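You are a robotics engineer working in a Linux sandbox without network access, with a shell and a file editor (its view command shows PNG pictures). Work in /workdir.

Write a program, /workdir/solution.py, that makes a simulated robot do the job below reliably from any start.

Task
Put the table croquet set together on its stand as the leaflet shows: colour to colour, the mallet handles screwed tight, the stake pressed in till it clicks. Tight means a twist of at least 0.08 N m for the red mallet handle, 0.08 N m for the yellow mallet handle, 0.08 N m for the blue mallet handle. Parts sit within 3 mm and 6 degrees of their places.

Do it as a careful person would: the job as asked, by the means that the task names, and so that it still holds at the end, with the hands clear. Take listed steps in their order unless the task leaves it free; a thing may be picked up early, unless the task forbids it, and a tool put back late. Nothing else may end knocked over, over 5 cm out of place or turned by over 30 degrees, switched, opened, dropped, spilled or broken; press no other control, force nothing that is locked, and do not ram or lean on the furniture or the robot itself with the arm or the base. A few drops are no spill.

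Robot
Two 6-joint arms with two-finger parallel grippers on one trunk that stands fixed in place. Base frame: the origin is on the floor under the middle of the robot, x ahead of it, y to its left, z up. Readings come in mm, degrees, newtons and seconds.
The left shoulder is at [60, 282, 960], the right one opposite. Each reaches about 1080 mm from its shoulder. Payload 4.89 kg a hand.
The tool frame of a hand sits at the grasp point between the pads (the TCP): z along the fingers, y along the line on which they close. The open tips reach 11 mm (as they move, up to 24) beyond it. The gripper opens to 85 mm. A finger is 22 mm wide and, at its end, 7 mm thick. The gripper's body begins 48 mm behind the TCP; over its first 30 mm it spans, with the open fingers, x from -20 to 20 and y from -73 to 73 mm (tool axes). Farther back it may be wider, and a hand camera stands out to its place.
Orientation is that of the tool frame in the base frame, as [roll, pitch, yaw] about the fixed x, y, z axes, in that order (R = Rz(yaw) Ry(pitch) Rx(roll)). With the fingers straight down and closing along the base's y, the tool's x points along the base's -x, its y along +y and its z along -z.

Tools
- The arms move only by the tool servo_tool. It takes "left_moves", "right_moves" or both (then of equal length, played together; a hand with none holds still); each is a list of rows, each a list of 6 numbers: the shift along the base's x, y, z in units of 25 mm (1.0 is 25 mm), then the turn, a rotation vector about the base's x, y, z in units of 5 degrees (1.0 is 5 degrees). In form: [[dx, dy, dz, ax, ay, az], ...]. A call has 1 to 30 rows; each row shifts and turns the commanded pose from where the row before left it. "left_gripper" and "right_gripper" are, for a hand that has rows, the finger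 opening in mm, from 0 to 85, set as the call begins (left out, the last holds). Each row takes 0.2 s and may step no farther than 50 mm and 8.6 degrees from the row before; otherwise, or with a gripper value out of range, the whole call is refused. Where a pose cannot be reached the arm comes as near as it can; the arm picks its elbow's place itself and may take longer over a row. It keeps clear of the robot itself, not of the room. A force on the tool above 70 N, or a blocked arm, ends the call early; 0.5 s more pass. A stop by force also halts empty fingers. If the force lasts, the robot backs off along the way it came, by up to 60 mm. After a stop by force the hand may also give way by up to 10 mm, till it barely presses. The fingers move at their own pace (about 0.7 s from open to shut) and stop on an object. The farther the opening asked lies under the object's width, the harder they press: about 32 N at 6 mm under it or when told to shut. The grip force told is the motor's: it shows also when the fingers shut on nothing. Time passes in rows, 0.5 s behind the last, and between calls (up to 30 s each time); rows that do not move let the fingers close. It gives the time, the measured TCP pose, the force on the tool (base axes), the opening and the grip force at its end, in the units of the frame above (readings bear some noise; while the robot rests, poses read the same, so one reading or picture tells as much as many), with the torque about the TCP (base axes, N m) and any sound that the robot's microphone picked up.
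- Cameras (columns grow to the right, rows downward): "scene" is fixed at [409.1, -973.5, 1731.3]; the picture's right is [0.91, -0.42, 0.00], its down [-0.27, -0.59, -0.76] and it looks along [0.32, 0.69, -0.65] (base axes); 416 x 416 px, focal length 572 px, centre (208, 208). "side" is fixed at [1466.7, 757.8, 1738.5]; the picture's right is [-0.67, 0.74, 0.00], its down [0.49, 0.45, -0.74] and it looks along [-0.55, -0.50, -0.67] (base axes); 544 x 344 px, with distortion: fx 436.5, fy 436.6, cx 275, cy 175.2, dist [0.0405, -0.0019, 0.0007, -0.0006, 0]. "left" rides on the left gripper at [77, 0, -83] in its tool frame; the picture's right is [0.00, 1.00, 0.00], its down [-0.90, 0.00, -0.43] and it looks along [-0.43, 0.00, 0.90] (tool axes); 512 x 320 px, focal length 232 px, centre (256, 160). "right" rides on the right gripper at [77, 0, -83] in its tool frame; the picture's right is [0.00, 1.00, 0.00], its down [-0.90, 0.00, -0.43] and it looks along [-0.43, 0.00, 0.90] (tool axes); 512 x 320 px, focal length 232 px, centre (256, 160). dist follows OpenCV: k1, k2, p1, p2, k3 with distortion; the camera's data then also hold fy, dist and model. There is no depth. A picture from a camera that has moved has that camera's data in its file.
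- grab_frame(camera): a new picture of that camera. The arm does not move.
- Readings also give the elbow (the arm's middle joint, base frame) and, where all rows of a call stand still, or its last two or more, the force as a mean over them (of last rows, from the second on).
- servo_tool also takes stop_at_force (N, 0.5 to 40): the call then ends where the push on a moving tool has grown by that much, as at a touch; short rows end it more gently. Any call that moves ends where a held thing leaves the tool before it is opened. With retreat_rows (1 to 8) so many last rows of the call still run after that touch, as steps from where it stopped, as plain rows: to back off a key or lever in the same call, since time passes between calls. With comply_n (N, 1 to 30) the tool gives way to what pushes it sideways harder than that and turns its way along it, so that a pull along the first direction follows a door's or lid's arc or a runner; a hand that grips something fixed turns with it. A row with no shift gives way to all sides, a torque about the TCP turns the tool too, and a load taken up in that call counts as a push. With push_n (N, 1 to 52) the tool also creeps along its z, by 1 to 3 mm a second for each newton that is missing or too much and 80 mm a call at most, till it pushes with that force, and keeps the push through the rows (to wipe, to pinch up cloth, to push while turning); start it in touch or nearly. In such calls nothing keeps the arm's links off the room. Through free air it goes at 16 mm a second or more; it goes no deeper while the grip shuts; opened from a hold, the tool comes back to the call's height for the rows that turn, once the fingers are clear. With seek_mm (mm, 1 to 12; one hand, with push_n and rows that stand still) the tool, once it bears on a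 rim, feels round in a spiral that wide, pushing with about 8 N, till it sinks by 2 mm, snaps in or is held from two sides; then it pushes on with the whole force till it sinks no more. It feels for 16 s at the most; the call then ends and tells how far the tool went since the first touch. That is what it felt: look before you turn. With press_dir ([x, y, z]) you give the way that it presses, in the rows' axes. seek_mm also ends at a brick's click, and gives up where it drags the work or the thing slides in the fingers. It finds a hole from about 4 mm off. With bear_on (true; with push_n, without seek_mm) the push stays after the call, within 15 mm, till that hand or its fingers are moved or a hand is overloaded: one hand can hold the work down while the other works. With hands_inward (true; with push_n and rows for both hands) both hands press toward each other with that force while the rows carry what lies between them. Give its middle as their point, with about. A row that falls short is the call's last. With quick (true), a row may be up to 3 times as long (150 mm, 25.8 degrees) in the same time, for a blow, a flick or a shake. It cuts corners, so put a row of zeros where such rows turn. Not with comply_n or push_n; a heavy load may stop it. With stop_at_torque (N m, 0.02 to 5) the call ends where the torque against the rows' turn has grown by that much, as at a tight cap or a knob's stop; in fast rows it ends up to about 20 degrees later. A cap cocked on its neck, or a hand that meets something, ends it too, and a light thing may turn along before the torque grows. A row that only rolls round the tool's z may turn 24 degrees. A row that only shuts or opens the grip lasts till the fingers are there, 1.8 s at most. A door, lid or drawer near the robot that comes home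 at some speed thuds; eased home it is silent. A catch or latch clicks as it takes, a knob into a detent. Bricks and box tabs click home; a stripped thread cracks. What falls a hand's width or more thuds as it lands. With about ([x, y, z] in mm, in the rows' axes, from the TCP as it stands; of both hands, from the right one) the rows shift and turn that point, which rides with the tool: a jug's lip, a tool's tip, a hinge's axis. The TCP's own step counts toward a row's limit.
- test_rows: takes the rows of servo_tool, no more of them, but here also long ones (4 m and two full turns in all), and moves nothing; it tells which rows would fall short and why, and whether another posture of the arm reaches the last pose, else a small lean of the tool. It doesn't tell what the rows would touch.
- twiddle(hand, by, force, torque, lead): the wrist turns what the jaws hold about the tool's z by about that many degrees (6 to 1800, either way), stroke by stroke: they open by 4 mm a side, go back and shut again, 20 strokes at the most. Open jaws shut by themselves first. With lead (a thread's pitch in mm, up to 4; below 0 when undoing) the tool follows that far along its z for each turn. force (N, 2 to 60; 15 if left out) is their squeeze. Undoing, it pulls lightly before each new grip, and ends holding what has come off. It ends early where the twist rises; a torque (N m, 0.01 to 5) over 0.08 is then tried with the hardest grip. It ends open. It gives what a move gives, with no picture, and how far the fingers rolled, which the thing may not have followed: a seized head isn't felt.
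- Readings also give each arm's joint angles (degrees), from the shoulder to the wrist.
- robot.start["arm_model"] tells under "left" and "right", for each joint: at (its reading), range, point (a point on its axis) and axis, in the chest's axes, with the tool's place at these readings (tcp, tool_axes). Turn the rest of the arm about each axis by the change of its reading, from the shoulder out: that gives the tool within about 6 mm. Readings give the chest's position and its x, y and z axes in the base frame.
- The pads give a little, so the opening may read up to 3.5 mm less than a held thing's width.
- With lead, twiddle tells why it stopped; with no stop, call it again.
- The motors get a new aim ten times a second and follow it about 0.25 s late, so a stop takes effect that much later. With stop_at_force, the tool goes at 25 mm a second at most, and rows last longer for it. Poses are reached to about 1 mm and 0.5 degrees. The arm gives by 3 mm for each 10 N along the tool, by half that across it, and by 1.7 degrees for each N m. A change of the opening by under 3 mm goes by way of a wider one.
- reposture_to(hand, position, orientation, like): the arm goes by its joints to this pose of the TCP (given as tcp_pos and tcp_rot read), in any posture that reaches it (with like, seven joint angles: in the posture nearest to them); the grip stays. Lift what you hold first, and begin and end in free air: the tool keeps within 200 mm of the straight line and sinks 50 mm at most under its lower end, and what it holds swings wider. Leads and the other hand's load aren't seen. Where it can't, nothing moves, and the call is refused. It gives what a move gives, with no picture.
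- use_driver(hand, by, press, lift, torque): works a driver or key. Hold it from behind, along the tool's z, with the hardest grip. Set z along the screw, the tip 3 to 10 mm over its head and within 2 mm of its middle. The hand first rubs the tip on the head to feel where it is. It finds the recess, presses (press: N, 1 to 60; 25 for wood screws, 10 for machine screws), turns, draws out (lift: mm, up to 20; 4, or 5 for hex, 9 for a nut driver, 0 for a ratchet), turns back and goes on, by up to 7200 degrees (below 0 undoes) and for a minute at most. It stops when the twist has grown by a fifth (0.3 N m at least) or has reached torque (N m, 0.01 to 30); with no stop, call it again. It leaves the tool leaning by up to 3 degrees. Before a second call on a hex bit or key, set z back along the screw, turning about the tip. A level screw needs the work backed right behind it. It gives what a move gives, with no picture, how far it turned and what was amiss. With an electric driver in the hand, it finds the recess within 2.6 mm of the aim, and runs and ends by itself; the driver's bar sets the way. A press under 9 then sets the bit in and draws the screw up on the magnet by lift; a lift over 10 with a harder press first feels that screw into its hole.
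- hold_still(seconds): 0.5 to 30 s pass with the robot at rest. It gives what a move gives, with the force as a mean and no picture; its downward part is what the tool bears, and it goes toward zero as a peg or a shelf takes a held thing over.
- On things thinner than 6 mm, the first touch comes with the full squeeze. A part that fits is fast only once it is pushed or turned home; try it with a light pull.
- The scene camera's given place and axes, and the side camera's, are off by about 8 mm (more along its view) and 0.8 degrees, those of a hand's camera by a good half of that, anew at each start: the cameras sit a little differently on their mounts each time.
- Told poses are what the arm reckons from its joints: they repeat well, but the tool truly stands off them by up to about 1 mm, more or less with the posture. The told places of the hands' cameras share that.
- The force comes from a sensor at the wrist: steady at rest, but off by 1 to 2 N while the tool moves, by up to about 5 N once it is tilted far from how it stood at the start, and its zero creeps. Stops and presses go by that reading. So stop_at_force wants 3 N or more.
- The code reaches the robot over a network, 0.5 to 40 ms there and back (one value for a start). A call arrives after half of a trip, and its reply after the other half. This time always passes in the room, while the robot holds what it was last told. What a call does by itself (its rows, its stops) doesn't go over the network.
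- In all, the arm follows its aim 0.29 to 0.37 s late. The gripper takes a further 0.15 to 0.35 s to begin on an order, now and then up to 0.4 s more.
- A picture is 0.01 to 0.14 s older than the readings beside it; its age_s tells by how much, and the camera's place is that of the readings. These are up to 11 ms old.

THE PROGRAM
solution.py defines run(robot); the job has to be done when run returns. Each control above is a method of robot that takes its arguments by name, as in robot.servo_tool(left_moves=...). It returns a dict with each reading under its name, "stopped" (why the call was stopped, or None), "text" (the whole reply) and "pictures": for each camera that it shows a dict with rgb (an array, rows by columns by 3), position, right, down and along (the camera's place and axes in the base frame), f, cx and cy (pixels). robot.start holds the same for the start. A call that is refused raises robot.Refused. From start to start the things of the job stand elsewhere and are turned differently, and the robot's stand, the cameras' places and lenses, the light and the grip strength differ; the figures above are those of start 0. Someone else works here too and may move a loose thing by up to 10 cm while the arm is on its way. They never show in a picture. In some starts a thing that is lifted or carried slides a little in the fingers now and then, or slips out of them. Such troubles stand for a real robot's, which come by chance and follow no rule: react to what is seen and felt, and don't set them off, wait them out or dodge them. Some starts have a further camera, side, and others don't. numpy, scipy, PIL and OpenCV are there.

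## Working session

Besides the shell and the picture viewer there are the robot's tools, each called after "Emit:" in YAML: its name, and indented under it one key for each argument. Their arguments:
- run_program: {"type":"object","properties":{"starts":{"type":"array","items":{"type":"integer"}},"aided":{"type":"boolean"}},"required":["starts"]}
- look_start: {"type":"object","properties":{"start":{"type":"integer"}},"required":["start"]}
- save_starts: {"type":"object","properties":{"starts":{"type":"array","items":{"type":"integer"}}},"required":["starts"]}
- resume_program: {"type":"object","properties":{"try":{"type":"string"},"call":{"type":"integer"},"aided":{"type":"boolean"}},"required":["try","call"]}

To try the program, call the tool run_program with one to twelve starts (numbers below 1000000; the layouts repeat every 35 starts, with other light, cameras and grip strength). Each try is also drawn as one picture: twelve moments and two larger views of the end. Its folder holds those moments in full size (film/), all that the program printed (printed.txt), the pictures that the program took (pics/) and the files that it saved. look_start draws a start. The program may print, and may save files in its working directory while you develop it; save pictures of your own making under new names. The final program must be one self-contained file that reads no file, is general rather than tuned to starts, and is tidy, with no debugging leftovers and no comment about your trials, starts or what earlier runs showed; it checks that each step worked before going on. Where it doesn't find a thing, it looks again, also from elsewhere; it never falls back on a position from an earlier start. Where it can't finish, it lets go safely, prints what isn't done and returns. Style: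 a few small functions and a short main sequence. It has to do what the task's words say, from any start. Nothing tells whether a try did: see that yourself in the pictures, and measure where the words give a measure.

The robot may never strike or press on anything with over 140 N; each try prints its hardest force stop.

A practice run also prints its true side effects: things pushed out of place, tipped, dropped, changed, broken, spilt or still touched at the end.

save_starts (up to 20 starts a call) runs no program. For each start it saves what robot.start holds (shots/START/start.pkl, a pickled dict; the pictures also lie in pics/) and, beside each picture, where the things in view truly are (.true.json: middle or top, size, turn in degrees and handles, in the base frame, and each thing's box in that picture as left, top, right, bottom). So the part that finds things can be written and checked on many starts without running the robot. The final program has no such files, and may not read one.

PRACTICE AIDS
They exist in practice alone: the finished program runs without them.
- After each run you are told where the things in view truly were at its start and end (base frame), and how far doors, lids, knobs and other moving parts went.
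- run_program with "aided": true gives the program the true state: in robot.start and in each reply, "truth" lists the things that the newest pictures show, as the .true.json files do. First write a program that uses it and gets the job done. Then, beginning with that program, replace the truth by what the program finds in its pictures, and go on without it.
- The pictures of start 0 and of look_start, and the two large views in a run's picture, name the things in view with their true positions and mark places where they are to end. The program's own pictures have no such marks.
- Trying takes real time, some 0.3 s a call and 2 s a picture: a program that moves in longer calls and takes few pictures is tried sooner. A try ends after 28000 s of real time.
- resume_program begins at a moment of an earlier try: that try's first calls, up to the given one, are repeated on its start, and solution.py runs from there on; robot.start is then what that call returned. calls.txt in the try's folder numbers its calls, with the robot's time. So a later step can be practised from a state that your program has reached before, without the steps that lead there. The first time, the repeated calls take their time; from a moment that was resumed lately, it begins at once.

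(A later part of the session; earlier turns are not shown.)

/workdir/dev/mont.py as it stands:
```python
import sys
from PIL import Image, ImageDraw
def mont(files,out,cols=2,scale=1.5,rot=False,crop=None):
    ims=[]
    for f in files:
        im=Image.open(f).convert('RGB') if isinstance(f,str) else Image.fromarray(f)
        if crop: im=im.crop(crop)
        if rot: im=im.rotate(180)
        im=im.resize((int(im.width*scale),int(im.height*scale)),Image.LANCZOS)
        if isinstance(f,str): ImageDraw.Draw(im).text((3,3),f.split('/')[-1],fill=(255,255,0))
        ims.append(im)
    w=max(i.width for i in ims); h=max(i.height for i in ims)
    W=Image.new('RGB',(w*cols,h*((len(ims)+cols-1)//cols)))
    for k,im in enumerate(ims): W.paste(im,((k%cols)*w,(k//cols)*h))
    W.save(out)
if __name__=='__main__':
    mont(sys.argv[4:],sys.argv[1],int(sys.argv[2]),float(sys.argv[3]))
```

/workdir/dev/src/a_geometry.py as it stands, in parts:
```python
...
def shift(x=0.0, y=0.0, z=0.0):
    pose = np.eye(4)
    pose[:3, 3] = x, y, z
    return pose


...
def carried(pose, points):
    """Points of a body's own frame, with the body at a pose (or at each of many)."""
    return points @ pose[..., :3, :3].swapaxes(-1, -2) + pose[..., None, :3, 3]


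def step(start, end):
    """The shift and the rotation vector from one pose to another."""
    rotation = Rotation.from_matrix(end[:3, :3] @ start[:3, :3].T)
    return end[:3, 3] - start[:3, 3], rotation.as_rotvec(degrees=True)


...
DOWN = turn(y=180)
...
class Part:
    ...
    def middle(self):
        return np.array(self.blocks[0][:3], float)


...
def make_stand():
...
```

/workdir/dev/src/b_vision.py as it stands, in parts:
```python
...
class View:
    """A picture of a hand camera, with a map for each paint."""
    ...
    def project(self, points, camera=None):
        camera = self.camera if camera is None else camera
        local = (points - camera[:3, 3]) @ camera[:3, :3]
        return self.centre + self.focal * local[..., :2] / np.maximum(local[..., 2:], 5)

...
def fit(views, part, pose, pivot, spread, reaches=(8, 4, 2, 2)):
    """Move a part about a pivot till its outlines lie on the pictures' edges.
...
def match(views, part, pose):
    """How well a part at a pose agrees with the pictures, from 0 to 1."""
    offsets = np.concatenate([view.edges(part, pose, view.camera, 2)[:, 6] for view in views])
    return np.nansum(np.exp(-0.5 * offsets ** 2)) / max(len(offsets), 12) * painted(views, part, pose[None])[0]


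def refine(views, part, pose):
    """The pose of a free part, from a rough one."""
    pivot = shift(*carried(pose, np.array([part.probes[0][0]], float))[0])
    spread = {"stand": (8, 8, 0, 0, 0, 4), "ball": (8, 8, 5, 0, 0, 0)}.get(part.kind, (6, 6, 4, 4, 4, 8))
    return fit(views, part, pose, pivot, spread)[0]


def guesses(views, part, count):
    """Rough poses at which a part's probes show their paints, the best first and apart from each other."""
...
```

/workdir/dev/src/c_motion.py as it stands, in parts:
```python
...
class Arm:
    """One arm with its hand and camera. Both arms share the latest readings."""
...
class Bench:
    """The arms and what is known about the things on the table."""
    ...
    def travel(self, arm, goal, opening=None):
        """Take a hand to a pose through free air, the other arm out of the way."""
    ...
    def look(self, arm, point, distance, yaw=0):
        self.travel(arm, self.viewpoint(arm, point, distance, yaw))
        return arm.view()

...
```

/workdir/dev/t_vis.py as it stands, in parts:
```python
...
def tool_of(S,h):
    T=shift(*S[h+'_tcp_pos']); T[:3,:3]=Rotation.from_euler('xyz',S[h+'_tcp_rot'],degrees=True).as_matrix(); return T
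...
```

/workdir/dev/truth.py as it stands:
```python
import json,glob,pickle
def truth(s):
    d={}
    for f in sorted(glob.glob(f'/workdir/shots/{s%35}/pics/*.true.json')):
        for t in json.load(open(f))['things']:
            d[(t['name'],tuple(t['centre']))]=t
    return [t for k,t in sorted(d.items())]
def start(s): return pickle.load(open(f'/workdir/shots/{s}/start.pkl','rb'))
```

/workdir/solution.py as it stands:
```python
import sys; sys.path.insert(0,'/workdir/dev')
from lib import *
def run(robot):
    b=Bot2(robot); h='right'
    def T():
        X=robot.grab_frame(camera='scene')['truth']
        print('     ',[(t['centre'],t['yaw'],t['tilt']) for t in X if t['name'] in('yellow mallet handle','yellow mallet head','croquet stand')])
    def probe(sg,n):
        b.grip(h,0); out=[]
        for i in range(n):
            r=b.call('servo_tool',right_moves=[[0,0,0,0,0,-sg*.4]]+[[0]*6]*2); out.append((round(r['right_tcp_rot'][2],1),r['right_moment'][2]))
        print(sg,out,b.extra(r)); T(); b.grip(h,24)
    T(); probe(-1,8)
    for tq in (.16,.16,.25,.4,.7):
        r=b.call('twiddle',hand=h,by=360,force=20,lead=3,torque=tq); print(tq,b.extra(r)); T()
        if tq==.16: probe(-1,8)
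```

View /workdir/start0/pics/000_scene.png

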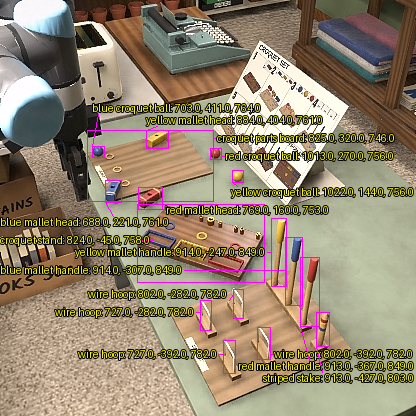

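```bash
cd /workdir/dev; python3 -c "
from truth import *
for s in range(35):
    T=truth(s); g=lambda n:[t for t in T if n in t['name']]
    f=lambda t:'(%d,%d,%d y%d t%d)'%(*t['centre'],t['yaw'],t['tilt'])
    print(s,'ST',*map(f,g('stand')),'H',*map(f,g('head')),'B',*['(%d,%d,%d)'%tuple(t['centre']) for t in g('ball')],'BD',*['(%d,%d y%d)'%(*t['centre'][:2],t['yaw']) for t in g('board')], len(g('hoop')),len(g('handle')))
"; python3 -c "
import json;print(json.load(open('/workdir/shots/6/pics/000_scene.true.json')).keys())"
```

```text
0 ST (824,-45,758 y130 t0) H (688,221,761 y56 t0) (769,160,753 y22 t0) (884,404,761 y-156 t0) B (703,411,764) (1013,270,756) (1022,144,756) BD (825,320 y-90) 4 3
1 ST (750,47,758 y85 t0) H (936,167,753 y56 t0) (785,426,761 y-166 t0) (859,381,761 y-176 t0) B (626,196,756) (899,308,764) (613,81,756) BD 4 3
2 ST (752,-17,758 y-14 t0) H (680,555,753 y-124 t0) (889,187,753 y45 t0) (770,477,761 y133 t0) B (835,471,764) (673,133,756) (805,145,756) BD (775,370 y-90) 4 3
3 ST (773,-136,758 y15 t0) H (838,51,753 y-29 t0) (845,354,761 y17 t0) (603,200,757 y74 t21) B (861,233,764) (697,16,756) (787,160,764) BD (775,-390 y-90) 4 3
4 ST (804,2,758 y3 t0) H (602,151,753 y79 t0) (863,255,761 y127 t0) (792,148,753 y-143 t0) B (915,154,756) (643,235,756) (625,373,764) BD (775,370 y-90) 4 3
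5 ST (861,96,758 y82 t0) H (926,327,761 y-14 t0) (674,565,758 y85 t8) (843,488,761 y-142 t0) B (827,303,764) (749,532,764) (692,-5,756) BD 4 3
6 ST (697,-27,758 y-71 t0) H (681,464,758 y-101 t8) (888,133,753 y-46 t0) (864,310,761 y86 t0) B (914,349,764) (684,169,756) (703,304,764) BD (775,-340 y-90) 4 3
7 ST (747,29,758 y150 t0) H (799,224,753 y107 t0) (612,500,759 y149 t10) (680,218,753 y-63 t0) B (824,328,764) (882,335,764) (752,378,764) BD (775,420 y-90) 4 3
8 ST (848,8,758 y94 t0) H (756,440,761 y27 t0) (679,79,753 y-1 t0) (802,240,760 y-149 t15) B (649,540,756) (629,195,756) (709,176,756) BD (764,367 y-91) 4 3
9 ST (861,108,758 y90 t0) H (650,215,753 y-135 t0) (680,294,753 y-23 t0) (613,501,758 y-100 t17) B (750,522,764) (647,617,756) (725,137,756) BD (775,470 y-90) 4 3
10 ST (807,97,758 y28 t0) H (949,480,761 y-60 t0) (742,281,753 y2 t0) (679,369,761 y-45 t0) B (874,381,764) (756,583,764) (894,272,756) BD (825,470 y-90) 4 3
11 ST (830,-30,758 y-179 t0) H (926,315,761 y-138 t0) (689,271,761 y-78 t0) (824,295,761 y95 t0) B (868,486,764) (817,119,756) (702,95,756) BD (825,-290 y-90) 4 3
12 ST (729,-120,758 y5 t0) H (804,59,753 y-16 t0) (943,-119,753 y-68 t0) (908,273,761 y16 t0) B (763,160,764) (704,178,764) (688,57,756) BD (775,270 y-90) 4 3
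13 ST (840,-14,758 y6 t0) H (886,500,761 y167 t0) (786,276,758 y-55 t8) (754,202,753 y-172 t0) B (599,494,756) (623,229,756) (910,211,756) BD (775,-240 y-90) 4 3
14 ST (829,168,758 y111 t0) H (662,496,761 y-28 t13) (756,428,761 y42 t0) (709,564,761 y10 t0) B (960,488,764) (895,369,764) (666,57,756) BD 4 3
15 ST (801,6,758 y-178 t0) H (840,451,761 y25 t0) (715,141,753 y-1 t0) (633,267,761 y-61 t0) B (889,200,756) (844,389,764) (799,530,756) BD (775,-290 y-90) 4 3
16 ST (836,50,758 y21 t0) H (827,270,758 y-124 t8) (687,542,758 y-110 t9) (821,506,761 y-41 t0) B (671,414,764) (956,225,756) (749,465,764) BD (820,413 y-87) 4 3
17 ST (855,36,758 y-96 t0) H (784,387,761 y6 t0) (656,175,753 y24 t0) (883,292,761 y-14 t0) B (916,412,764) (772,530,756) (766,282,764) BD (774,-287 y-77) 4 3
18 ST (749,127,758 y-86 t0) H (660,480,758 y-106 t13) (891,264,753 y-92 t0) (964,518,761 y154 t0) B (853,353,764) (892,588,764) (803,651,756) BD (825,470 y-90) 4 3
19 ST (783,12,758 y90 t0) H (905,367,761 y-161 t0) (740,223,758 y79 t8) (761,301,761 y4 t0) B (921,284,764) (635,192,756) (601,288,756) BD (775,370 y-90) 4 3
20 ST (748,-28,758 y121 t0) H (879,343,761 y-120 t0) (736,175,757 y34 t9) (805,320,761 y-65 t0) B (631,215,764) (628,420,764) (878,214,764) BD (767,-341 y-90) 4 3
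21 ST (818,112,758 y158 t0) H (828,431,761 y155 t0) (663,427,759 y-116 t13) (819,302,761 y112 t0) B (961,357,764) (676,284,764) (811,534,756) BD (825,370 y-90) 4 3
22 ST (819,2,758 y-95 t0) H (906,220,761 y10 t0) (750,445,758 y-90 t9) (672,467,753 y177 t0) B (667,20,756) (624,129,756) (735,161,756) BD (775,-340 y-90) 4 3
23 ST (763,85,758 y-23 t0) H (679,520,753 y-3 t0) (909,259,761 y-154 t0) (607,272,757 y81 t21) B (794,271,764) (627,397,764) (858,385,764) BD (765,-290 y-96) 4 3
24 ST (790,6,758 y-50 t0) H (844,258,761 y-112 t0) (789,302,761 y92 t0) (757,485,753 y75 t0) B (773,394,764) (636,281,764) (918,319,764) BD 4 3
25 ST (755,-43,758 y-168 t0) H (904,421,761 y171 t0) (775,560,753 y-51 t0) (639,495,758 y-89 t9) B (927,252,764) (843,297,764) (794,119,756) BD (775,-290 y-90) 4 3
26 ST (743,41,758 y-178 t0) H (905,501,761 y110 t0) (716,220,753 y-51 t0) (796,551,759 y106 t11) B (918,330,764) (623,254,756) (866,168,756) BD (784,419 y-84) 4 3
27 ST (852,59,758 y90 t0) H (604,195,753 y109 t0) (900,416,761 y-31 t0) (634,502,758 y-21 t14) B (660,317,764) (678,167,756) (783,545,756) BD (775,370 y-90) 4 3
28 ST (801,31,758 y-94 t0) H (965,361,761 y-97 t0) (852,458,758 y26 t11) (682,436,761 y88 t0) B (688,219,764) (656,351,756) (942,43,756) BD (825,320 y-90) 4 3
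29 ST (777,28,758 y86 t0) H (908,213,753 y-156 t0) (732,267,761 y127 t0) (671,550,753 y155 t0) B (941,392,756) (637,-8,756) (607,310,756) BD (775,370 y-90) 4 3
30 ST (759,57,758 y-82 t0) H (816,476,761 y127 t0) (919,178,753 y157 t0) (716,282,758 y-110 t9) B (825,329,764) (688,535,764) (860,386,764) BD (775,420 y-90) 4 3
31 ST (692,39,758 y-104 t0) H (619,322,759 y-44 t11) (638,419,761 y89 t0) (775,276,761 y-107 t0) B (745,396,764) (733,228,756) (845,70,756) BD (780,370 y-88) 4 3
32 ST (833,19,758 y81 t0) H (936,361,761 y-97 t0) (845,417,761 y119 t0) (667,387,760 y-151 t11) B (999,107,756) (694,48,756) (706,302,764) BD (825,320 y-90) 4 3
33 ST (796,-64,758 y100 t0) H (615,218,759 y-50 t12) (905,137,758 y-153 t13) (679,384,758 y-74 t8) B (630,316,764) (677,151,764) (852,200,764) BD (774,255 y-82) 4 3
34 ST (791,10,758 y-8 t0) H (802,386,761 y-84 t0) (662,546,753 y14 t0) (905,387,761 y-178 t0) B (838,174,756) (696,156,756) (661,349,764) BD (765,-291 y-95) 4 3
dict_keys(['time_s', 'things'])
```

```bash
cd /workdir/dev; ls src; cat > src/d_find.py <<'EOF'


# ------------------------------------------------------------------ finding things

def scan(bench, x=720, height=1090):
    """Pictures of the whole work area from above."""
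    views = []
    for arm, y in ((bench.left, 450), (bench.left, 200), (bench.right, -50), (bench.right, -330)):
        if not arm.load:
            bench.travel(arm, shift(x, y, height) @ DOWN, opening=0)
            views.append(arm.view())
    return views


def search(views, part, count=6):
    """The places where the pictures show a part, with their scores, the best first."""
    poses = [refine(views, part, guess) for guess in guesses(views, part, count)]
    return sorted(((match(views, part, pose), pose) for pose in poses), key=lambda found: -found[0])


def calibrate(bench, arm):
    """Find how a hand's camera sits on its mount, from three pictures of the stand."""
    stand = bench.stand
    views = [bench.look(arm, stand.pose[:3, 3], 270, yaw) for yaw in (-70, 0, 70)]
    pose, change = fit(views, stand, stand.pose, stand.pose, (9, 9, 0, 0, 0, 3, 5, 5, 5, 0.7, 0.7, 0.7), (14, 8, 4, 2, 2))
    for view in views:
        view.camera = view.camera @ change
    arm.mount, stand.pose = arm.mount @ change, pose
    return [match([view], stand, pose) for view in views]
EOF
cat > build.py <<'EOF'
import sys,glob
src=''.join(open(f).read() for f in sorted(glob.glob('/workdir/dev/src/*.py')))
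for t in sys.argv[1:]: src+='\n\n'+open('/workdir/dev/'+t).read()
compile(src,'solution.py','exec')
open('/workdir/solution.py','w').write(src); print(src.count('\n'),'lines')
EOF
cat > tail_log.py <<'EOF'
# ---- DEV logging
import pickle as _pk, time as _time, traceback as _tb
np.set_printoptions(suppress=True, precision=1, linewidth=220)
_LOG = dict(views=[], notes=[]); _F = open('dev.log', 'w', buffering=1); _T0 = _time.time()
def note(*a): print(*a, file=_F)
class Spy:
    def __init__(s, robot): s.robot, s.start, s.Refused, s.n, s.truth = robot, robot.start, robot.Refused, 0, robot.start.get('truth')
    def __getattr__(s, name):
        def call(**kw):
            s.n += 1
            try: r = getattr(s.robot, name)(**kw)
            except s.robot.Refused as e: note('   REFUSED', name, e); raise
            h = kw.get('hand') or kw.get('camera') or ('left' if 'left_moves' in kw else 'right')
            if name == 'grab_frame':
                s.truth = r.get('truth'); note(f'   #{s.n} pic {len(_LOG["views"])} {h}')
            else:
                opt = {k: (len(v) if 'moves' in k else round(v, 2) if isinstance(v, float) else v) for k, v in kw.items() if k != 'hand'}
                extra = [l[:200] for l in r['text'].split('\n') if l and not l.startswith(('t:', 'left_', 'right_', 'chest', 'left joints', 'right joints'))]
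                note(f'   #{s.n} t{r["t"]:.0f}', '' if name == 'servo_tool' else name, *[f'{k}={v}'.replace('left_', 'L').replace('right_', 'R') for k, v in opt.items()], '->', r[h + '_tcp_pos'], [round(x) for x in r[h + '_tcp_rot']], 'F', r[h + '_force'], 'o', r[h + '_opening'], *extra)
            return r
        return call
_view = Arm.view
def _logged_view(self):
    v = _view(self)
    pic = self.readings['pictures'][self.side]
    v.index = len(_LOG['views'])
    _LOG['views'].append(dict(pic={k: pic[k] for k in ('rgb', 'position', 'right', 'down', 'along', 'f', 'cx', 'cy')}, tool=self.pose, opening=self.opening, mount=self.mount, tint=self.tint, side=self.side,
                              truth=self.robot.truth, load=self.load and (self.load[0].name, self.load[1]), poses={p.name: p.pose for p in [_B[0].stand, *_B[0].parts]}))
    return v
Arm.view = _logged_view
_B = []
_init = Bench.__init__
def _bench_init(self, robot): _init(self, robot); _B.append(self)
Bench.__init__ = _bench_init
def logged(main):
    def run(robot):
        try: main(Spy(robot))
        except Exception: note(_tb.format_exc()); print(_tb.format_exc()[-600:])
        finally:
            note('real time', round(_time.time() - _T0), 'cpu', round(_time.process_time()))
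            _LOG['mounts'] = {a.side: a.mount for a in _B[0].arms}
            _pk.dump(_LOG, open('log.pkl', 'wb'))
    return run
EOF
cat > tail_survey.py <<'EOF'
def _main(robot):
    bench = Bench(robot)
    views = scan(bench)
    found = [f for v in views[1:3] for f in search([v], bench.stand, 3)]
    note([(round(s, 2), p[:3, 3]) for s, p in found])
    bench.stand.pose = max(found, key=lambda f: f[0])[1]
    for arm in bench.arms[::-1]:
        note('cal', arm.side, calibrate(bench, arm), bench.stand.pose[:3, 3], arm.mount[:3, 3], step(np.eye(4), arm.mount)[1].round(2).tolist())
run = logged(_main)
EOF
python3 build.py tail_log.py tail_survey.py
cat > t1.py <<'EOF'
from t_vis import *
exec(open('src/c_motion.py').read()+open('src/d_find.py').read())
st=make_stand()
for s in range(0,35,3):
    S=start(s); T=[t for t in truth(s) if 'stand' in t['name']][0]
    for h in('left','right'):
        t=time.time(); v=View(S['pictures'][h],tool_of(S,h),85,np.eye(4)); F=search([v],st,2)
        print(s,h,T['centre'],T['yaw'],[(round(sc,2),p[:2,3],round(np.degrees(np.arctan2(p[1,0],p[0,0])))) for sc,p in F],round(time.time()-t,2))
EOF
python3 t1.py 2>&1 | sed 's/np.float64//g; s/array//g'
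```

```text
a_geometry.py
b_vision.py
c_motion.py
709 lines
0 left [824.0, -45.0, 758.0] 130.0 [((0.71), ([825.35, -42.45]), 130), ((0.71), ([825.45, -42.51]), 130)] 0.41
0 right [824.0, -45.0, 758.0] 130.0 [((0.8), ([829.19, -37.91]), 131), ((0.8), ([829.2 , -37.94]), 131)] 0.33
3 left [773.0, -136.0, 758.0] 15.0 [((0.71), ([ 774.78, -130.52]), 15), ((0.7), ([ 774.81, -130.52]), 15)] 0.51
3 right [773.0, -136.0, 758.0] 15.0 [((0.23), ([ 771.2 , -110.38]), 12), ((0.19), ([ 771.04, -113.17]), 11)] 0.21
6 left [697.0, -27.0, 758.0] -71.0 [((0.63), ([690.57, -28.76]), -71), ((0.63), ([690.6 , -28.81]), -71)] 0.37
6 right [697.0, -27.0, 758.0] -71.0 [((0.71), ([703.1, -25.7]), -71), ((0.32), ([733.01, -15.79]), -72)] 0.24
9 left [861.0, 108.0, 758.0] 90.0 [((0.75), ([867.95, 112.98]), 90), ((0.75), ([867.97, 112.83]), 90)] 0.25
9 right [861.0, 108.0, 758.0] 90.0 [] 0.08
12 left [729.0, -120.0, 758.0] 5.0 [((0.73), ([ 728.81, -116.47]), 5), ((0.72), ([ 728.69, -116.52]), 5)] 0.21
12 right [729.0, -120.0, 758.0] 5.0 [((0.66), ([ 729.41, -115.72]), 5), ((0.65), ([ 729.4, -115.7]), 5)] 0.32
15 left [801.0, 6.0, 758.0] -178.0 [((0.13), ([790.38,   2.88]), 152)] 0.46
15 right [801.0, 6.0, 758.0] -178.0 [((0.41), ([807.17,   3.57]), -177), ((0.07), ([774.19,  -4.82]), -150)] 0.16
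18 left [749.0, 127.0, 758.0] -86.0 [((0.78), ([757.02, 118.55]), -86), ((0.78), ([757.05, 118.51]), -86)] 0.45
18 right [749.0, 127.0, 758.0] -86.0 [((0.35), ([743.56, 119.12]), -85), ((0.32), ([743.34, 121.63]), -85)] 0.5
21 left [818.0, 112.0, 758.0] 158.0 [((0.67), ([824.  , 106.92]), 159), ((0.66), ([824.47, 106.9 ]), 158)] 0.46
21 right [818.0, 112.0, 758.0] 158.0 [((0.65), ([816.87, 108.72]), 158), ((0.65), ([816.92, 108.72]), 158)] 0.51
24 left [790.0, 6.0, 758.0] -50.0 [] 0.26
24 right [790.0, 6.0, 758.0] -50.0 [((0.56), ([792.93,   4.56]), -50)] 0.24
27 left [852.0, 59.0, 758.0] 90.0 [] 0.22
27 right [852.0, 59.0, 758.0] 90.0 [((0.42), ([850.34,  47.09]), 89), ((0.09), ([851.69,  29.34]), 63)] 0.21
30 left [759.0, 57.0, 758.0] -82.0 [((0.77), ([762.85,  60.21]), -83), ((0.77), ([762.84,  60.26]), -83)] 0.45
30 right [759.0, 57.0, 758.0] -82.0 [((0.68), ([762.01,  64.46]), -82), ((0.1), ([756.03,  86.83]), -110)] 0.5
33 left [796.0, -64.0, 758.0] 100.0 [((0.63), ([792.22, -57.83]), 99), ((0.61), ([792.28, -58.22]), 99)] 0.38
33 right [796.0, -64.0, 758.0] 100.0 [((0.49), ([798.58, -59.04]), 100), ((0.49), ([798.47, -59.07]), 100)] 0.27
```

Emit:
run_program:
  starts: [3,8,14,17,23,33]
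  aided: true

```text
start 3: the program ran to its end; ended at 50 s after 24 calls; force stops 0; side effects: none; picture: runs/020_start3/film.png
truly, at the start (base frame, mm): croquet stand middle [773.0, -136.0, 758.0], turned 15.0 degrees; red mallet head middle [845.0, 354.0, 761.0], turned 17.0 degrees; red croquet ball middle [697.0, 16.0, 756.0], turned 106.0 degrees; yellow mallet head middle [603.0, 200.0, 757.0], turned 74.0 degrees; yellow croquet ball middle [787.0, 160.0, 764.0], turned 106.0 degrees; blue mallet head middle [838.0, 51.0, 753.0], turned -29.0 degrees; blue croquet ball middle [861.0, 233.0, 764.0], turned 36.0 degrees; wire hoop middle [678.0, -335.0, 782.0], turned -90.0 degrees; wire hoop middle [753.0, -335.0, 782.0], turned -90.0 degrees; wire hoop middle [678.0, -445.0, 782.0], turned -90.0 degrees; wire hoop middle [753.0, -445.0, 782.0], turned -90.0 degrees; red mallet handle middle [865.0, -420.0, 849.0], turned -90.0 degrees; yellow mallet handle middle [865.0, -300.0, 849.0], turned -90.0 degrees; blue mallet handle middle [865.0, -360.0, 849.0], turned -90.0 degrees; striped stake middle [865.0, -480.0, 803.0], turned -90.0 degrees; croquet parts board middle [775.0, -390.0, 751.0], turned -90.0 degrees
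truly, at the end (base frame, mm): croquet stand middle [773.0, -136.0, 758.0], turned 15.0 degrees; red mallet head middle [845.0, 354.0, 761.0], turned 17.0 degrees; red croquet ball middle [697.0, 16.0, 756.0], turned 106.0 degrees; yellow mallet head middle [603.0, 200.0, 757.0], turned 74.0 degrees; yellow croquet ball middle [787.0, 160.0, 764.0], turned 106.0 degrees; blue mallet head middle [838.0, 51.0, 753.0], turned -29.0 degrees; blue croquet ball middle [861.0, 233.0, 764.0], turned 36.0 degrees; wire hoop middle [678.0, -335.0, 782.0], turned -90.0 degrees; wire hoop middle [753.0, -335.0, 782.0], turned -90.0 degrees; wire hoop middle [678.0, -445.0, 782.0], turned -90.0 degrees; wire hoop middle [753.0, -445.0, 782.0], turned -90.0 degrees; red mallet handle middle [865.0, -420.0, 849.0], turned -90.0 degrees; yellow mallet handle middle [865.0, -300.0, 849.0], turned -90.0 degrees; blue mallet handle middle [865.0, -360.0, 849.0], turned -90.0 degrees; striped stake middle [865.0, -480.0, 803.0], turned -90.0 degrees; croquet parts board middle [775.0, -390.0, 751.0], turned -90.0 degrees
truly, parts that move: toaster cancel button slides from 0 (shut) to 2 (open) mm: -0 at the start, -0 to -0 on the way, -0 at the end

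start 8: the program ran to its end; ended at 50 s after 24 calls; force stops 0; side effects: none; picture: runs/020_start8/film.png
truly, at the start (base frame, mm): croquet stand middle [848.0, 8.0, 758.0], turned 94.0 degrees; red mallet head middle [679.0, 79.0, 753.0], turned -1.0 degrees; red croquet ball middle [629.0, 195.0, 756.0], turned -156.0 degrees; yellow mallet head middle [802.0, 240.0, 760.0], turned -149.0 degrees; yellow croquet ball middle [709.0, 176.0, 756.0], turned -62.0 degrees; blue mallet head middle [756.0, 440.0, 761.0], turned 27.0 degrees; blue croquet ball middle [649.0, 540.0, 756.0], turned -43.0 degrees; wire hoop middle [679.0, -235.0, 782.0], turned -90.0 degrees; wire hoop middle [754.0, -235.0, 782.0], turned -90.0 degrees; wire hoop middle [678.0, -345.0, 782.0], turned -90.0 degrees; wire hoop middle [753.0, -345.0, 782.0], turned -90.0 degrees; red mallet handle middle [865.0, -320.0, 849.0], turned -90.0 degrees; yellow mallet handle middle [865.0, -200.0, 849.0], turned -90.0 degrees; blue mallet handle middle [865.0, -260.0, 849.0], turned -90.0 degrees; striped stake middle [865.0, -380.0, 803.0], turned -90.0 degrees; croquet parts board middle [764.0, 367.0, 746.0], turned -91.0 degrees
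truly, at the end (base frame, mm): croquet stand middle [848.0, 8.0, 758.0], turned 94.0 degrees; red mallet head middle [679.0, 79.0, 753.0], turned -1.0 degrees; red croquet ball middle [629.0, 195.0, 756.0], turned -156.0 degrees; yellow mallet head middle [802.0, 240.0, 760.0], turned -149.0 degrees; yellow croquet ball middle [709.0, 176.0, 756.0], turned -62.0 degrees; blue mallet head middle [756.0, 440.0, 761.0], turned 27.0 degrees; blue croquet ball middle [649.0, 540.0, 756.0], turned -43.0 degrees; wire hoop middle [679.0, -235.0, 782.0], turned -90.0 degrees; wire hoop middle [754.0, -235.0, 782.0], turned -90.0 degrees; wire hoop middle [678.0, -345.0, 782.0], turned -90.0 degrees; wire hoop middle [753.0, -345.0, 782.0], turned -90.0 degrees; red mallet handle middle [865.0, -320.0, 849.0], turned -90.0 degrees; yellow mallet handle middle [865.0, -200.0, 849.0], turned -90.0 degrees; blue mallet handle middle [865.0, -260.0, 849.0], turned -90.0 degrees; striped stake middle [865.0, -380.0, 803.0], turned -90.0 degrees; croquet parts board middle [775.0, -290.0, 751.0], turned -90.0 degrees

start 14: the program ran to its end; ended at 50 s after 24 calls; force stops 0; side effects: none; picture: runs/020_start14/film.png
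truly, at the start (base frame, mm): croquet stand middle [829.0, 168.0, 758.0], turned 111.0 degrees; red mallet head middle [756.0, 428.0, 761.0], turned 42.0 degrees; red croquet ball middle [895.0, 369.0, 764.0], turned 81.0 degrees; yellow mallet head middle [709.0, 564.0, 761.0], turned 10.0 degrees; yellow croquet ball middle [666.0, 57.0, 756.0], turned -121.0 degrees; blue mallet head middle [662.0, 496.0, 761.0], turned -28.0 degrees; blue croquet ball middle [960.0, 488.0, 764.0], turned -95.0 degrees; wire hoop middle [730.0, -128.0, 782.0], turned -93.0 degrees; wire hoop middle [805.0, -132.0, 782.0], turned -93.0 degrees; wire hoop middle [724.0, -238.0, 782.0], turned -93.0 degrees; wire hoop middle [798.0, -242.0, 782.0], turned -93.0 degrees; red mallet handle middle [911.0, -224.0, 849.0], turned -93.0 degrees; yellow mallet handle middle [918.0, -104.0, 849.0], turned -93.0 degrees; blue mallet handle middle [915.0, -164.0, 849.0], turned -93.0 degrees; striped stake middle [908.0, -284.0, 803.0], turned -93.0 degrees
truly, at the end (base frame, mm): croquet stand middle [829.0, 168.0, 758.0], turned 111.0 degrees; red mallet head middle [756.0, 428.0, 761.0], turned 42.0 degrees; red croquet ball middle [895.0, 369.0, 764.0], turned 81.0 degrees; yellow mallet head middle [709.0, 564.0, 761.0], turned 10.0 degrees; yellow croquet ball middle [666.0, 57.0, 756.0], turned -121.0 degrees; blue mallet head middle [662.0, 496.0, 761.0], turned -28.0 degrees; blue croquet ball middle [960.0, 488.0, 764.0], turned -95.0 degrees; wire hoop middle [730.0, -128.0, 782.0], turned -93.0 degrees; wire hoop middle [805.0, -132.0, 782.0], turned -93.0 degrees; wire hoop middle [724.0, -238.0, 782.0], turned -93.0 degrees; wire hoop middle [798.0, -242.0, 782.0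], turned -93.0 degrees; red mallet handle middle [911.0, -224.0, 849.0], turned -93.0 degrees; yellow mallet handle middle [918.0, -104.0, 849.0], turned -93.0 degrees; blue mallet handle middle [915.0, -164.0, 849.0], turned -93.0 degrees; striped stake middle [908.0, -284.0, 803.0], turned -93.0 degrees; croquet parts board middle [815.0, 468.0, 746.0], turned -89.0 degrees

start 17: the program ran to its end; ended at 49 s after 24 calls; force stops 0; side effects: none; picture: runs/020_start17/film.png
truly, at the start (base frame, mm): croquet stand middle [855.0, 36.0, 758.0], turned -96.0 degrees; red mallet head middle [656.0, 175.0, 753.0], turned 24.0 degrees; red croquet ball middle [772.0, 530.0, 756.0], turned 154.0 degrees; yellow mallet head middle [883.0, 292.0, 761.0], turned -14.0 degrees; yellow croquet ball middle [766.0, 282.0, 764.0], turned 143.0 degrees; blue mallet head middle [784.0, 387.0, 761.0], turned 6.0 degrees; blue croquet ball middle [916.0, 412.0, 764.0], turned 59.0 degrees; wire hoop middle [668.0, -255.0, 782.0], turned -77.0 degrees; wire hoop middle [741.0, -238.0, 782.0], turned -77.0 degrees; wire hoop middle [692.0, -362.0, 782.0], turned -77.0 degrees; wire hoop middle [765.0, -345.0, 782.0], turned -77.0 degrees; red mallet handle middle [868.0, -296.0, 849.0], turned -77.0 degrees; yellow mallet handle middle [841.0, -179.0, 849.0], turned -77.0 degrees; blue mallet handle middle [855.0, -238.0, 849.0], turned -77.0 degrees; striped stake middle [882.0, -355.0, 803.0], turned -77.0 degrees; croquet parts board middle [774.0, -287.0, 751.0], turned -77.0 degrees
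truly, at the end (base frame, mm): croquet stand middle [855.0, 36.0, 758.0], turned -96.0 degrees; red mallet head middle [656.0, 175.0, 753.0], turned 24.0 degrees; red croquet ball middle [772.0, 530.0, 756.0], turned 154.0 degrees; yellow mallet head middle [883.0, 292.0, 761.0], turned -14.0 degrees; yellow croquet ball middle [766.0, 282.0, 764.0], turned 143.0 degrees; blue mallet head middle [784.0, 387.0, 761.0], turned 6.0 degrees; blue croquet ball middle [916.0, 412.0, 764.0], turned 59.0 degrees; wire hoop middle [668.0, -255.0, 782.0], turned -77.0 degrees; wire hoop middle [741.0, -238.0, 782.0], turned -77.0 degrees; wire hoop middle [692.0, -362.0, 782.0], turned -77.0 degrees; wire hoop middle [765.0, -345.0, 782.0], turned -77.0 degrees; red mallet handle middle [868.0, -296.0, 849.0], turned -77.0 degrees; yellow mallet handle middle [841.0, -179.0, 849.0], turned -77.0 degrees; blue mallet handle middle [855.0, -238.0, 849.0], turned -77.0 degrees; striped stake middle [882.0, -355.0, 803.0], turned -77.0 degrees; croquet leaflet middle [1065.0, 290.0, 873.0], turned -92.0 degrees

start 23: the program ran to its end; ended at 49 s after 24 calls; force stops 0; side effects: none; picture: runs/020_start23/film.png
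truly, at the start (base frame, mm): croquet stand middle [763.0, 85.0, 758.0], turned -23.0 degrees; red mallet head middle [909.0, 259.0, 761.0], turned -154.0 degrees; red croquet ball middle [627.0, 397.0, 764.0], turned -175.0 degrees; yellow mallet head middle [607.0, 272.0, 757.0], turned 81.0 degrees; yellow croquet ball middle [858.0, 385.0, 764.0], turned 177.0 degrees; blue mallet head middle [679.0, 520.0, 753.0], turned -3.0 degrees; blue croquet ball middle [794.0, 271.0, 764.0], turned -12.0 degrees; wire hoop middle [675.0, -225.0, 782.0], turned -96.0 degrees; wire hoop middle [749.0, -233.0, 782.0], turned -96.0 degrees; wire hoop middle [664.0, -335.0, 782.0], turned -96.0 degrees; wire hoop middle [739.0, -342.0, 782.0], turned -96.0 degrees; red mallet handle middle [852.0, -328.0, 849.0], turned -96.0 degrees; yellow mallet handle middle [863.0, -209.0, 849.0], turned -96.0 degrees; blue mallet handle middle [858.0, -268.0, 849.0], turned -96.0 degrees; striped stake middle [846.0, -388.0, 803.0], turned -96.0 degrees; croquet parts board middle [765.0, -290.0, 751.0], turned -96.0 degrees
truly, at the end (base frame, mm): croquet stand middle [763.0, 85.0, 758.0], turned -23.0 degrees; red mallet head middle [909.0, 259.0, 761.0], turned -154.0 degrees; red croquet ball middle [627.0, 397.0, 764.0], turned -175.0 degrees; yellow mallet head middle [607.0, 272.0, 757.0], turned 81.0 degrees; yellow croquet ball middle [858.0, 385.0, 764.0], turned 177.0 degrees; blue mallet head middle [679.0, 520.0, 753.0], turned -3.0 degrees; blue croquet ball middle [794.0, 271.0, 764.0], turned -12.0 degrees; wire hoop middle [675.0, -225.0, 782.0], turned -96.0 degrees; wire hoop middle [749.0, -233.0, 782.0], turned -96.0 degrees; wire hoop middle [664.0,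 -335.0, 782.0], turned -96.0 degrees; wire hoop middle [739.0, -342.0, 782.0], turned -96.0 degrees; red mallet handle middle [852.0, -328.0, 849.0], turned -96.0 degrees; yellow mallet handle middle [863.0, -209.0, 849.0], turned -96.0 degrees; blue mallet handle middle [858.0, -268.0, 849.0], turned -96.0 degrees; striped stake middle [846.0, -388.0, 803.0], turned -96.0 degrees; croquet parts board middle [775.0, 370.0, 746.0], turned -90.0 degrees

start 33: the program ran to its end; ended at 49 s after 24 calls; force stops 0; side effects: none; picture: runs/020_start33/film.png
truly, at the start (base frame, mm): croquet stand middle [796.0, -64.0, 758.0], turned 100.0 degrees; red mallet head middle [905.0, 137.0, 758.0], turned -153.0 degrees; red croquet ball middle [677.0, 151.0, 764.0], turned 30.0 degrees; yellow mallet head middle [679.0, 384.0, 758.0], turned -74.0 degrees; yellow croquet ball middle [852.0, 200.0, 764.0], turned -81.0 degrees; blue mallet head middle [615.0, 218.0, 759.0], turned -50.0 degrees; blue croquet ball middle [630.0, 316.0, 764.0], turned 143.0 degrees; wire hoop middle [678.0, -335.0, 782.0], turned -90.0 degrees; wire hoop middle [753.0, -335.0, 782.0], turned -90.0 degrees; wire hoop middle [678.0, -445.0, 782.0], turned -90.0 degrees; wire hoop middle [753.0, -445.0, 782.0], turned -90.0 degrees; red mallet handle middle [865.0, -420.0, 849.0], turned -90.0 degrees; yellow mallet handle middle [865.0, -300.0, 849.0], turned -90.0 degrees; blue mallet handle middle [865.0, -360.0, 849.0], turned -90.0 degrees; striped stake middle [865.0, -480.0, 803.0], turned -90.0 degrees; croquet parts board middle [774.0, 255.0, 746.0], turned -82.0 degrees
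truly, at the end (base frame, mm): croquet stand middle [796.0, -64.0, 758.0], turned 100.0 degrees; red mallet head middle [905.0, 137.0, 758.0], turned -153.0 degrees; red croquet ball middle [677.0, 151.0, 764.0], turned 30.0 degrees; yellow mallet head middle [679.0, 384.0, 758.0], turned -74.0 degrees; yellow croquet ball middle [852.0, 200.0, 764.0], turned -81.0 degrees; blue mallet head middle [615.0, 218.0, 759.0], turned -50.0 degrees; blue croquet ball middle [630.0, 316.0, 764.0], turned 143.0 degrees; wire hoop middle [678.0, -335.0, 782.0], turned -90.0 degrees; wire hoop middle [753.0, -335.0, 782.0], turned -90.0 degrees; wire hoop middle [678.0, -445.0, 782.0], turned -90.0 degrees; wire hoop middle [753.0, -445.0, 782.0], turned -90.0 degrees; red mallet handle middle [865.0, -420.0, 849.0], turned -90.0 degrees; yellow mallet handle middle [865.0, -300.0, 849.0], turned -90.0 degrees; blue mallet handle middle [865.0, -360.0, 849.0], turned -90.0 degrees; striped stake middle [865.0, -480.0, 803.0], turned -90.0 degrees; croquet parts board middle [775.0, -390.0, 751.0], turned -90.0 degrees
truly, parts that move: toaster cancel button slides from 0 (shut) to 2 (open) mm: -0 at the start, -0 to -0 on the way, -0 at the end; kettle lid turns from 0 (shut) to 82 (open) degrees: -0 at the start, -0 to -0 on the way, -0 at the end
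```

```bash
cd /workdir/dev; for s in 3 8 14 17 23 33; do grep -v '^   #' ../runs/020_start$s/dev.log | sed 's/np.float64//g; s/array//g' | cut -c1-220; done; head -12 ../runs/020_start17/dev.log | cut -c1-200; python3 - <<'EOF'
import pickle,glob
for s in (3,8,14,17,23,33):
    L=pickle.load(open(f'/workdir/runs/020_start{s}/log.pkl','rb'))
    seen={}
    for v in L['views']:
        for t in v['truth']:
            if not any(k in t['name'] for k in('ball','head','handle','hoop','stake','stand','board')): seen[t['name']]={k:x for k,x in t.items() if k not in('box','name')}
    print(s,seen)
EOF
```

```text
[((0.75), ([ 774.9, -131. ,  740. ])), ((0.75), ([ 775. , -130.9,  740. ])), ((0.42), ([ 781.3, -129.2,  740. ])), ((0.72), ([ 777.5, -135.1,  740. ])), ((0.72), ([ 777.7, -135. ,  740. ])), ((0.69), ([ 776.4, -135.4,  7
cal right [(0.9121516825022863), (0.823545042733302), (0.794458483281824)] [ 773.6 -137.5  740. ] [ 0.2  0.1 -7.3] [0.16, -0.25, -0.18]
cal left [(0.8352520887177175), (0.8332230091246187), (0.8861418060600914)] [ 772.5 -135.7  740. ] [-1.7 -1.8 -2.5] [-0.31, -0.19, 0.2]
real time 54 cpu 3
[((0.9), ([852.5,  11.8, 740. ])), ((0.89), ([852.5,  11.8, 740. ])), ((0.89), ([852.5,  11.8, 740. ])), ((0.84), ([852.7,  13.6, 740. ])), ((0.84), ([852.7,  13.4, 740. ])), ((0.83), ([852.7,  13.4, 740. ]))]
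cal right [(0.8838270818847894), (0.830145076471264), (0.8880002341754921)] [848.5   9.7 740. ] [-1.3 -2.7  2.7] [0.12, -0.34, -0.08]
cal left [(0.8014594480806725), (0.9647438547979693), (0.9418215523045204)] [848.8   9.  740. ] [ 1.  -1.6  2.2] [0.03, -0.5, -0.04]
real time 57 cpu 3
[((0.82), ([826.5, 165.1, 740. ])), ((0.82), ([826.5, 165.1, 740. ])), ((0.81), ([826. , 166.3, 740. ])), ((0.73), ([832.4, 165.3, 740. ])), ((0.73), ([832.4, 165.4, 740. ])), ((0.18), ([801.6, 153.1, 740. ]))]
cal right [(0.8746917497518223), (0.8394778523872329), (0.8737245637207329)] [828.7 168.9 740. ] [ 3.7 -2.6 -1.4] [0.1, 0.01, -0.05]
cal left [(0.8490389266030804), (0.9578500887305005), (0.9399405633680119)] [828.6 168.4 740. ] [1.4 3.2 5.5] [0.09, 0.09, -0.2]
real time 51 cpu 3
[((0.8), ([856.8,  38.4, 740. ])), ((0.79), ([856.8,  38.5, 740. ])), ((0.26), ([888.5,  35.6, 740. ])), ((0.71), ([854.2,  38.3, 740. ])), ((0.29), ([885.5,  30. , 740. ])), ((0.27), ([886.,  35., 740.]))]
cal right [(0.8336684885415201), (0.8333515543376692), (0.8407804104412759)] [856.   35.8 740. ] [ 1.5  2.6 13. ] [-0.02, -0.27, 0.03]
cal left [(0.8345844391048588), (0.8622942320635167), (0.9213426751401501)] [854.5  36.  740. ] [-1.4  1.9 -0.8] [0.5, -0.12, 0.02]
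real time 52 cpu 3
[((0.73), ([758.9,  85.1, 740. ])), ((0.72), ([759. ,  84.9, 740. ])), ((0.33), ([747.9,  90. , 740. ])), ((0.84), ([762.3,  92. , 740. ])), ((0.84), ([762.3,  92. , 740. ])), ((0.84), ([762.2,  92.1, 740. ]))]
cal right [(0.8885470011707709), (0.9148768790984824), (0.870115781854841)] [762.3  86.1 740. ] [-2.9 -0.5  1.9] [0.06, -0.22, 0.07]
cal left [(0.8203670390096931), (0.8525825028890518), (0.8289523249857501)] [762.7  85.7 740. ] [-0.6 -0.5  5.3] [-0.53, 0.03, -0.01]
real time 56 cpu 3
[((0.73), ([793.3, -58. , 740. ])), ((0.71), ([793.4, -58.4, 740. ])), ((0.7), ([793.4, -58.6, 740. ])), ((0.78), ([800. , -61.2, 740. ])), ((0.78), ([800. , -61.4, 740. ])), ((0.77), ([800. , -61.4, 740. ]))]
cal right [(0.8622004788968833), (0.8533399951533787), (0.7327240075807075)] [796.6 -65.1 740. ] [-1.9 -5.4 -3.9] [-0.65, -0.15, -0.13]
cal left [(0.6426932593894844), (0.9425867862631319), (0.9279021367918912)] [795.4 -64.4 740. ] [-2.1 -4.5 -3.2] [-0.84, -0.48, -0.14]
real time 55 cpu 3
   #1 t2  Lmoves=1 Lgripper=0.0 -> [620.2, 267.6, 1093.4] [-180, 0, -180] F [0.2, 0.0, 0.1] o 0.0
   #2 t4  Lmoves=10 -> [720.3, 450.4, 1089.2] [-180, 0, -180] F [-0.1, 0.7, -0.1] o 0.0
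   #3 pic 0 left
   #4 t8  Lmoves=12 -> [720.5, 200.1, 1090.2] [180, 0, -180] F [0.3, 1.0, -0.1] o 0.0
   #5 pic 1 left
   #6 t12  Lmoves=15 -> [499.1, 439.7, 1090.7] [-180, 0, -180] F [0.7, 0.4, 0.0] o 0.0
   #7 t13  Rmoves=1 Rgripper=0.0 -> [614.8, -161.6, 1037.7] [-180, 0, 180] F [0.1, -0.1, 0.1] o 0.0
   #8 t16  Rmoves=8 -> [719.5, -50.0, 1090.4] [-180, 0, 180] F [-0.2, 0.2, -0.4] o 0.0
   #9 pic 2 right
   #10 t19  Rmoves=13 -> [719.4, -330.2, 1091.0] [-180, 0, 180] F [0.2, 0.1, -0.3] o 0.0
   #11 pic 3 right
[(np.float64(0.8), array([856.8,  38.4, 740. ])), (np.float64(0.79), array([856.8,  38.5, 740. ])), (np.float64(0.26), array([888.5,  35.6, 740. ])), (np.float64(0.71), array([854.2,  38.3, 740. ])), 
3 {'toaster cancel button': {'centre': [720.0, 635.0, 778.0], 'handles': [[720.0, 633.0, 778.0]], 'moves': 'slides', 'axis': [0.0, 1.0, 0.0], 'now': -0.0, 'shut_open': [0.0, 2.0]}, 'kettle': {'centre': [434.0, 760.0, 854.0], 'size': [219.0, 156.0, 196.0], 'yaw': 0.0, 'tilt': 0, 'foot_top_z': [756.0, 952.0], 'handles': [[527.0, 760.0, 869.0]]}}
8 {'croquet leaflet': {'centre': [1092.0, 270.0, 873.0], 'size': [420.0, 193.0, 265.0], 'yaw': -93.0, 'tilt': 0, 'foot_top_z': [740.0, 1005.0]}}
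14 {}
17 {'croquet leaflet': {'centre': [1065.0, 290.0, 873.0], 'size': [420.0, 193.0, 265.0], 'yaw': -92.0, 'tilt': 0, 'foot_top_z': [740.0, 1005.0]}}
23 {}
33 {'toaster cancel button': {'centre': [720.0, 635.0, 778.0], 'handles': [[720.0, 633.0, 778.0]], 'moves': 'slides', 'axis': [0.0, 1.0, 0.0], 'now': -0.0, 'shut_open': [0.0, 2.0]}, 'kettle lid': {'centre': [406.0, 760.0, 955.0], 'handles': [[389.0, 760.0, 978.0]], 'moves': 'turns', 'axis': [0.0, 1.0, 0.0], 'pivot': [464.0, 760.0, 955.0], 'now': -0.0, 'shut_open': [0.0, 82.0]}}
```

```bash
cd /workdir/dev; cat > t_log.py <<'EOF'
import sys,time,pickle,glob
import numpy as np
np.set_printoptions(suppress=True,precision=1,linewidth=200,legacy='1.25')
exec(''.join(open(f).read() for f in sorted(glob.glob('/workdir/dev/src/*.py'))))
from mont import mont
def load(run): return pickle.load(open(glob.glob(f'/workdir/runs/{run}/log.pkl')[0],'rb'))
def getview(L,i,final=False):
    v=L['views'][i]; return View(v['pic'],v['tool'],v['opening'],L['mounts'][v['side']] if final else v['mount'],v['tint'])
def draw(v,items,scale=2,dim=True):
    im=v.rgb*(0.6+0.4*v.open[...,None]) if dim else v.rgb.copy()
    im=cv2.resize(im.clip(0,255).astype(np.uint8),None,fx=scale,fy=scale,interpolation=cv2.INTER_CUBIC)
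    for part,pose in items:
        for P,_ in part.pieces:
            h=cv2.convexHull(v.project(carried(pose,P)).astype(np.float32)); cv2.polylines(im,[np.int32(((h+.5)*scale-.5).clip(-2000,4000)*16)],True,(255,0,255),1,cv2.LINE_AA,4)
    return im
def paints(v):
    P=v.paint; im=np.zeros(v.rgb.shape)
    for k,c in dict(table=(0,70,0),wood=(60,30,0),pale=(200,140,100),red=(255,0,0),yellow=(255,255,0),blue=(0,60,255),white=(255,255,255)).items():
        m=P[k][...,None]; im=im*(1-m)+m*c
    return im.astype(np.uint8)
def alltruth(L,idx=None):
    d={}
    for i,v in enumerate(L['views']):
        if idx is None or i in idx:
            for t in v['truth'] or []: d[(t['name'],tuple(t['centre']))]=t
    return list(d.values())
def tname(part): return {'ball':part.name.replace('ball','croquet ball'),'hoop':'wire hoop','stake':'striped stake','stand':'croquet stand'}.get(part.kind,part.name)
def terr(part,pose,T):
    c=carried(pose,part.middle[None])[0]+(0,0,8*(part.kind=='stand')); C=[t for t in T if t['name']==tname(part)]
    if not C: return None,None
    t=min(C,key=lambda t:norm(c-t['centre'])); return c-t['centre'],t
EOF
python3 - <<'EOF'
import sys; sys.path.insert(0,'/workdir/dev')
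from t_log import *
L=load('020_start17'); V=[getview(L,i,True) for i in (0,1,3)]
mont([x for v in V for x in (draw(v,[],1),paints(v))],'/workdir/v/a.png',2,1.3)
EOF
grep -l leaflet /workdir/shots/*/pics/*.true.json | wc -l
```

```text
0
```

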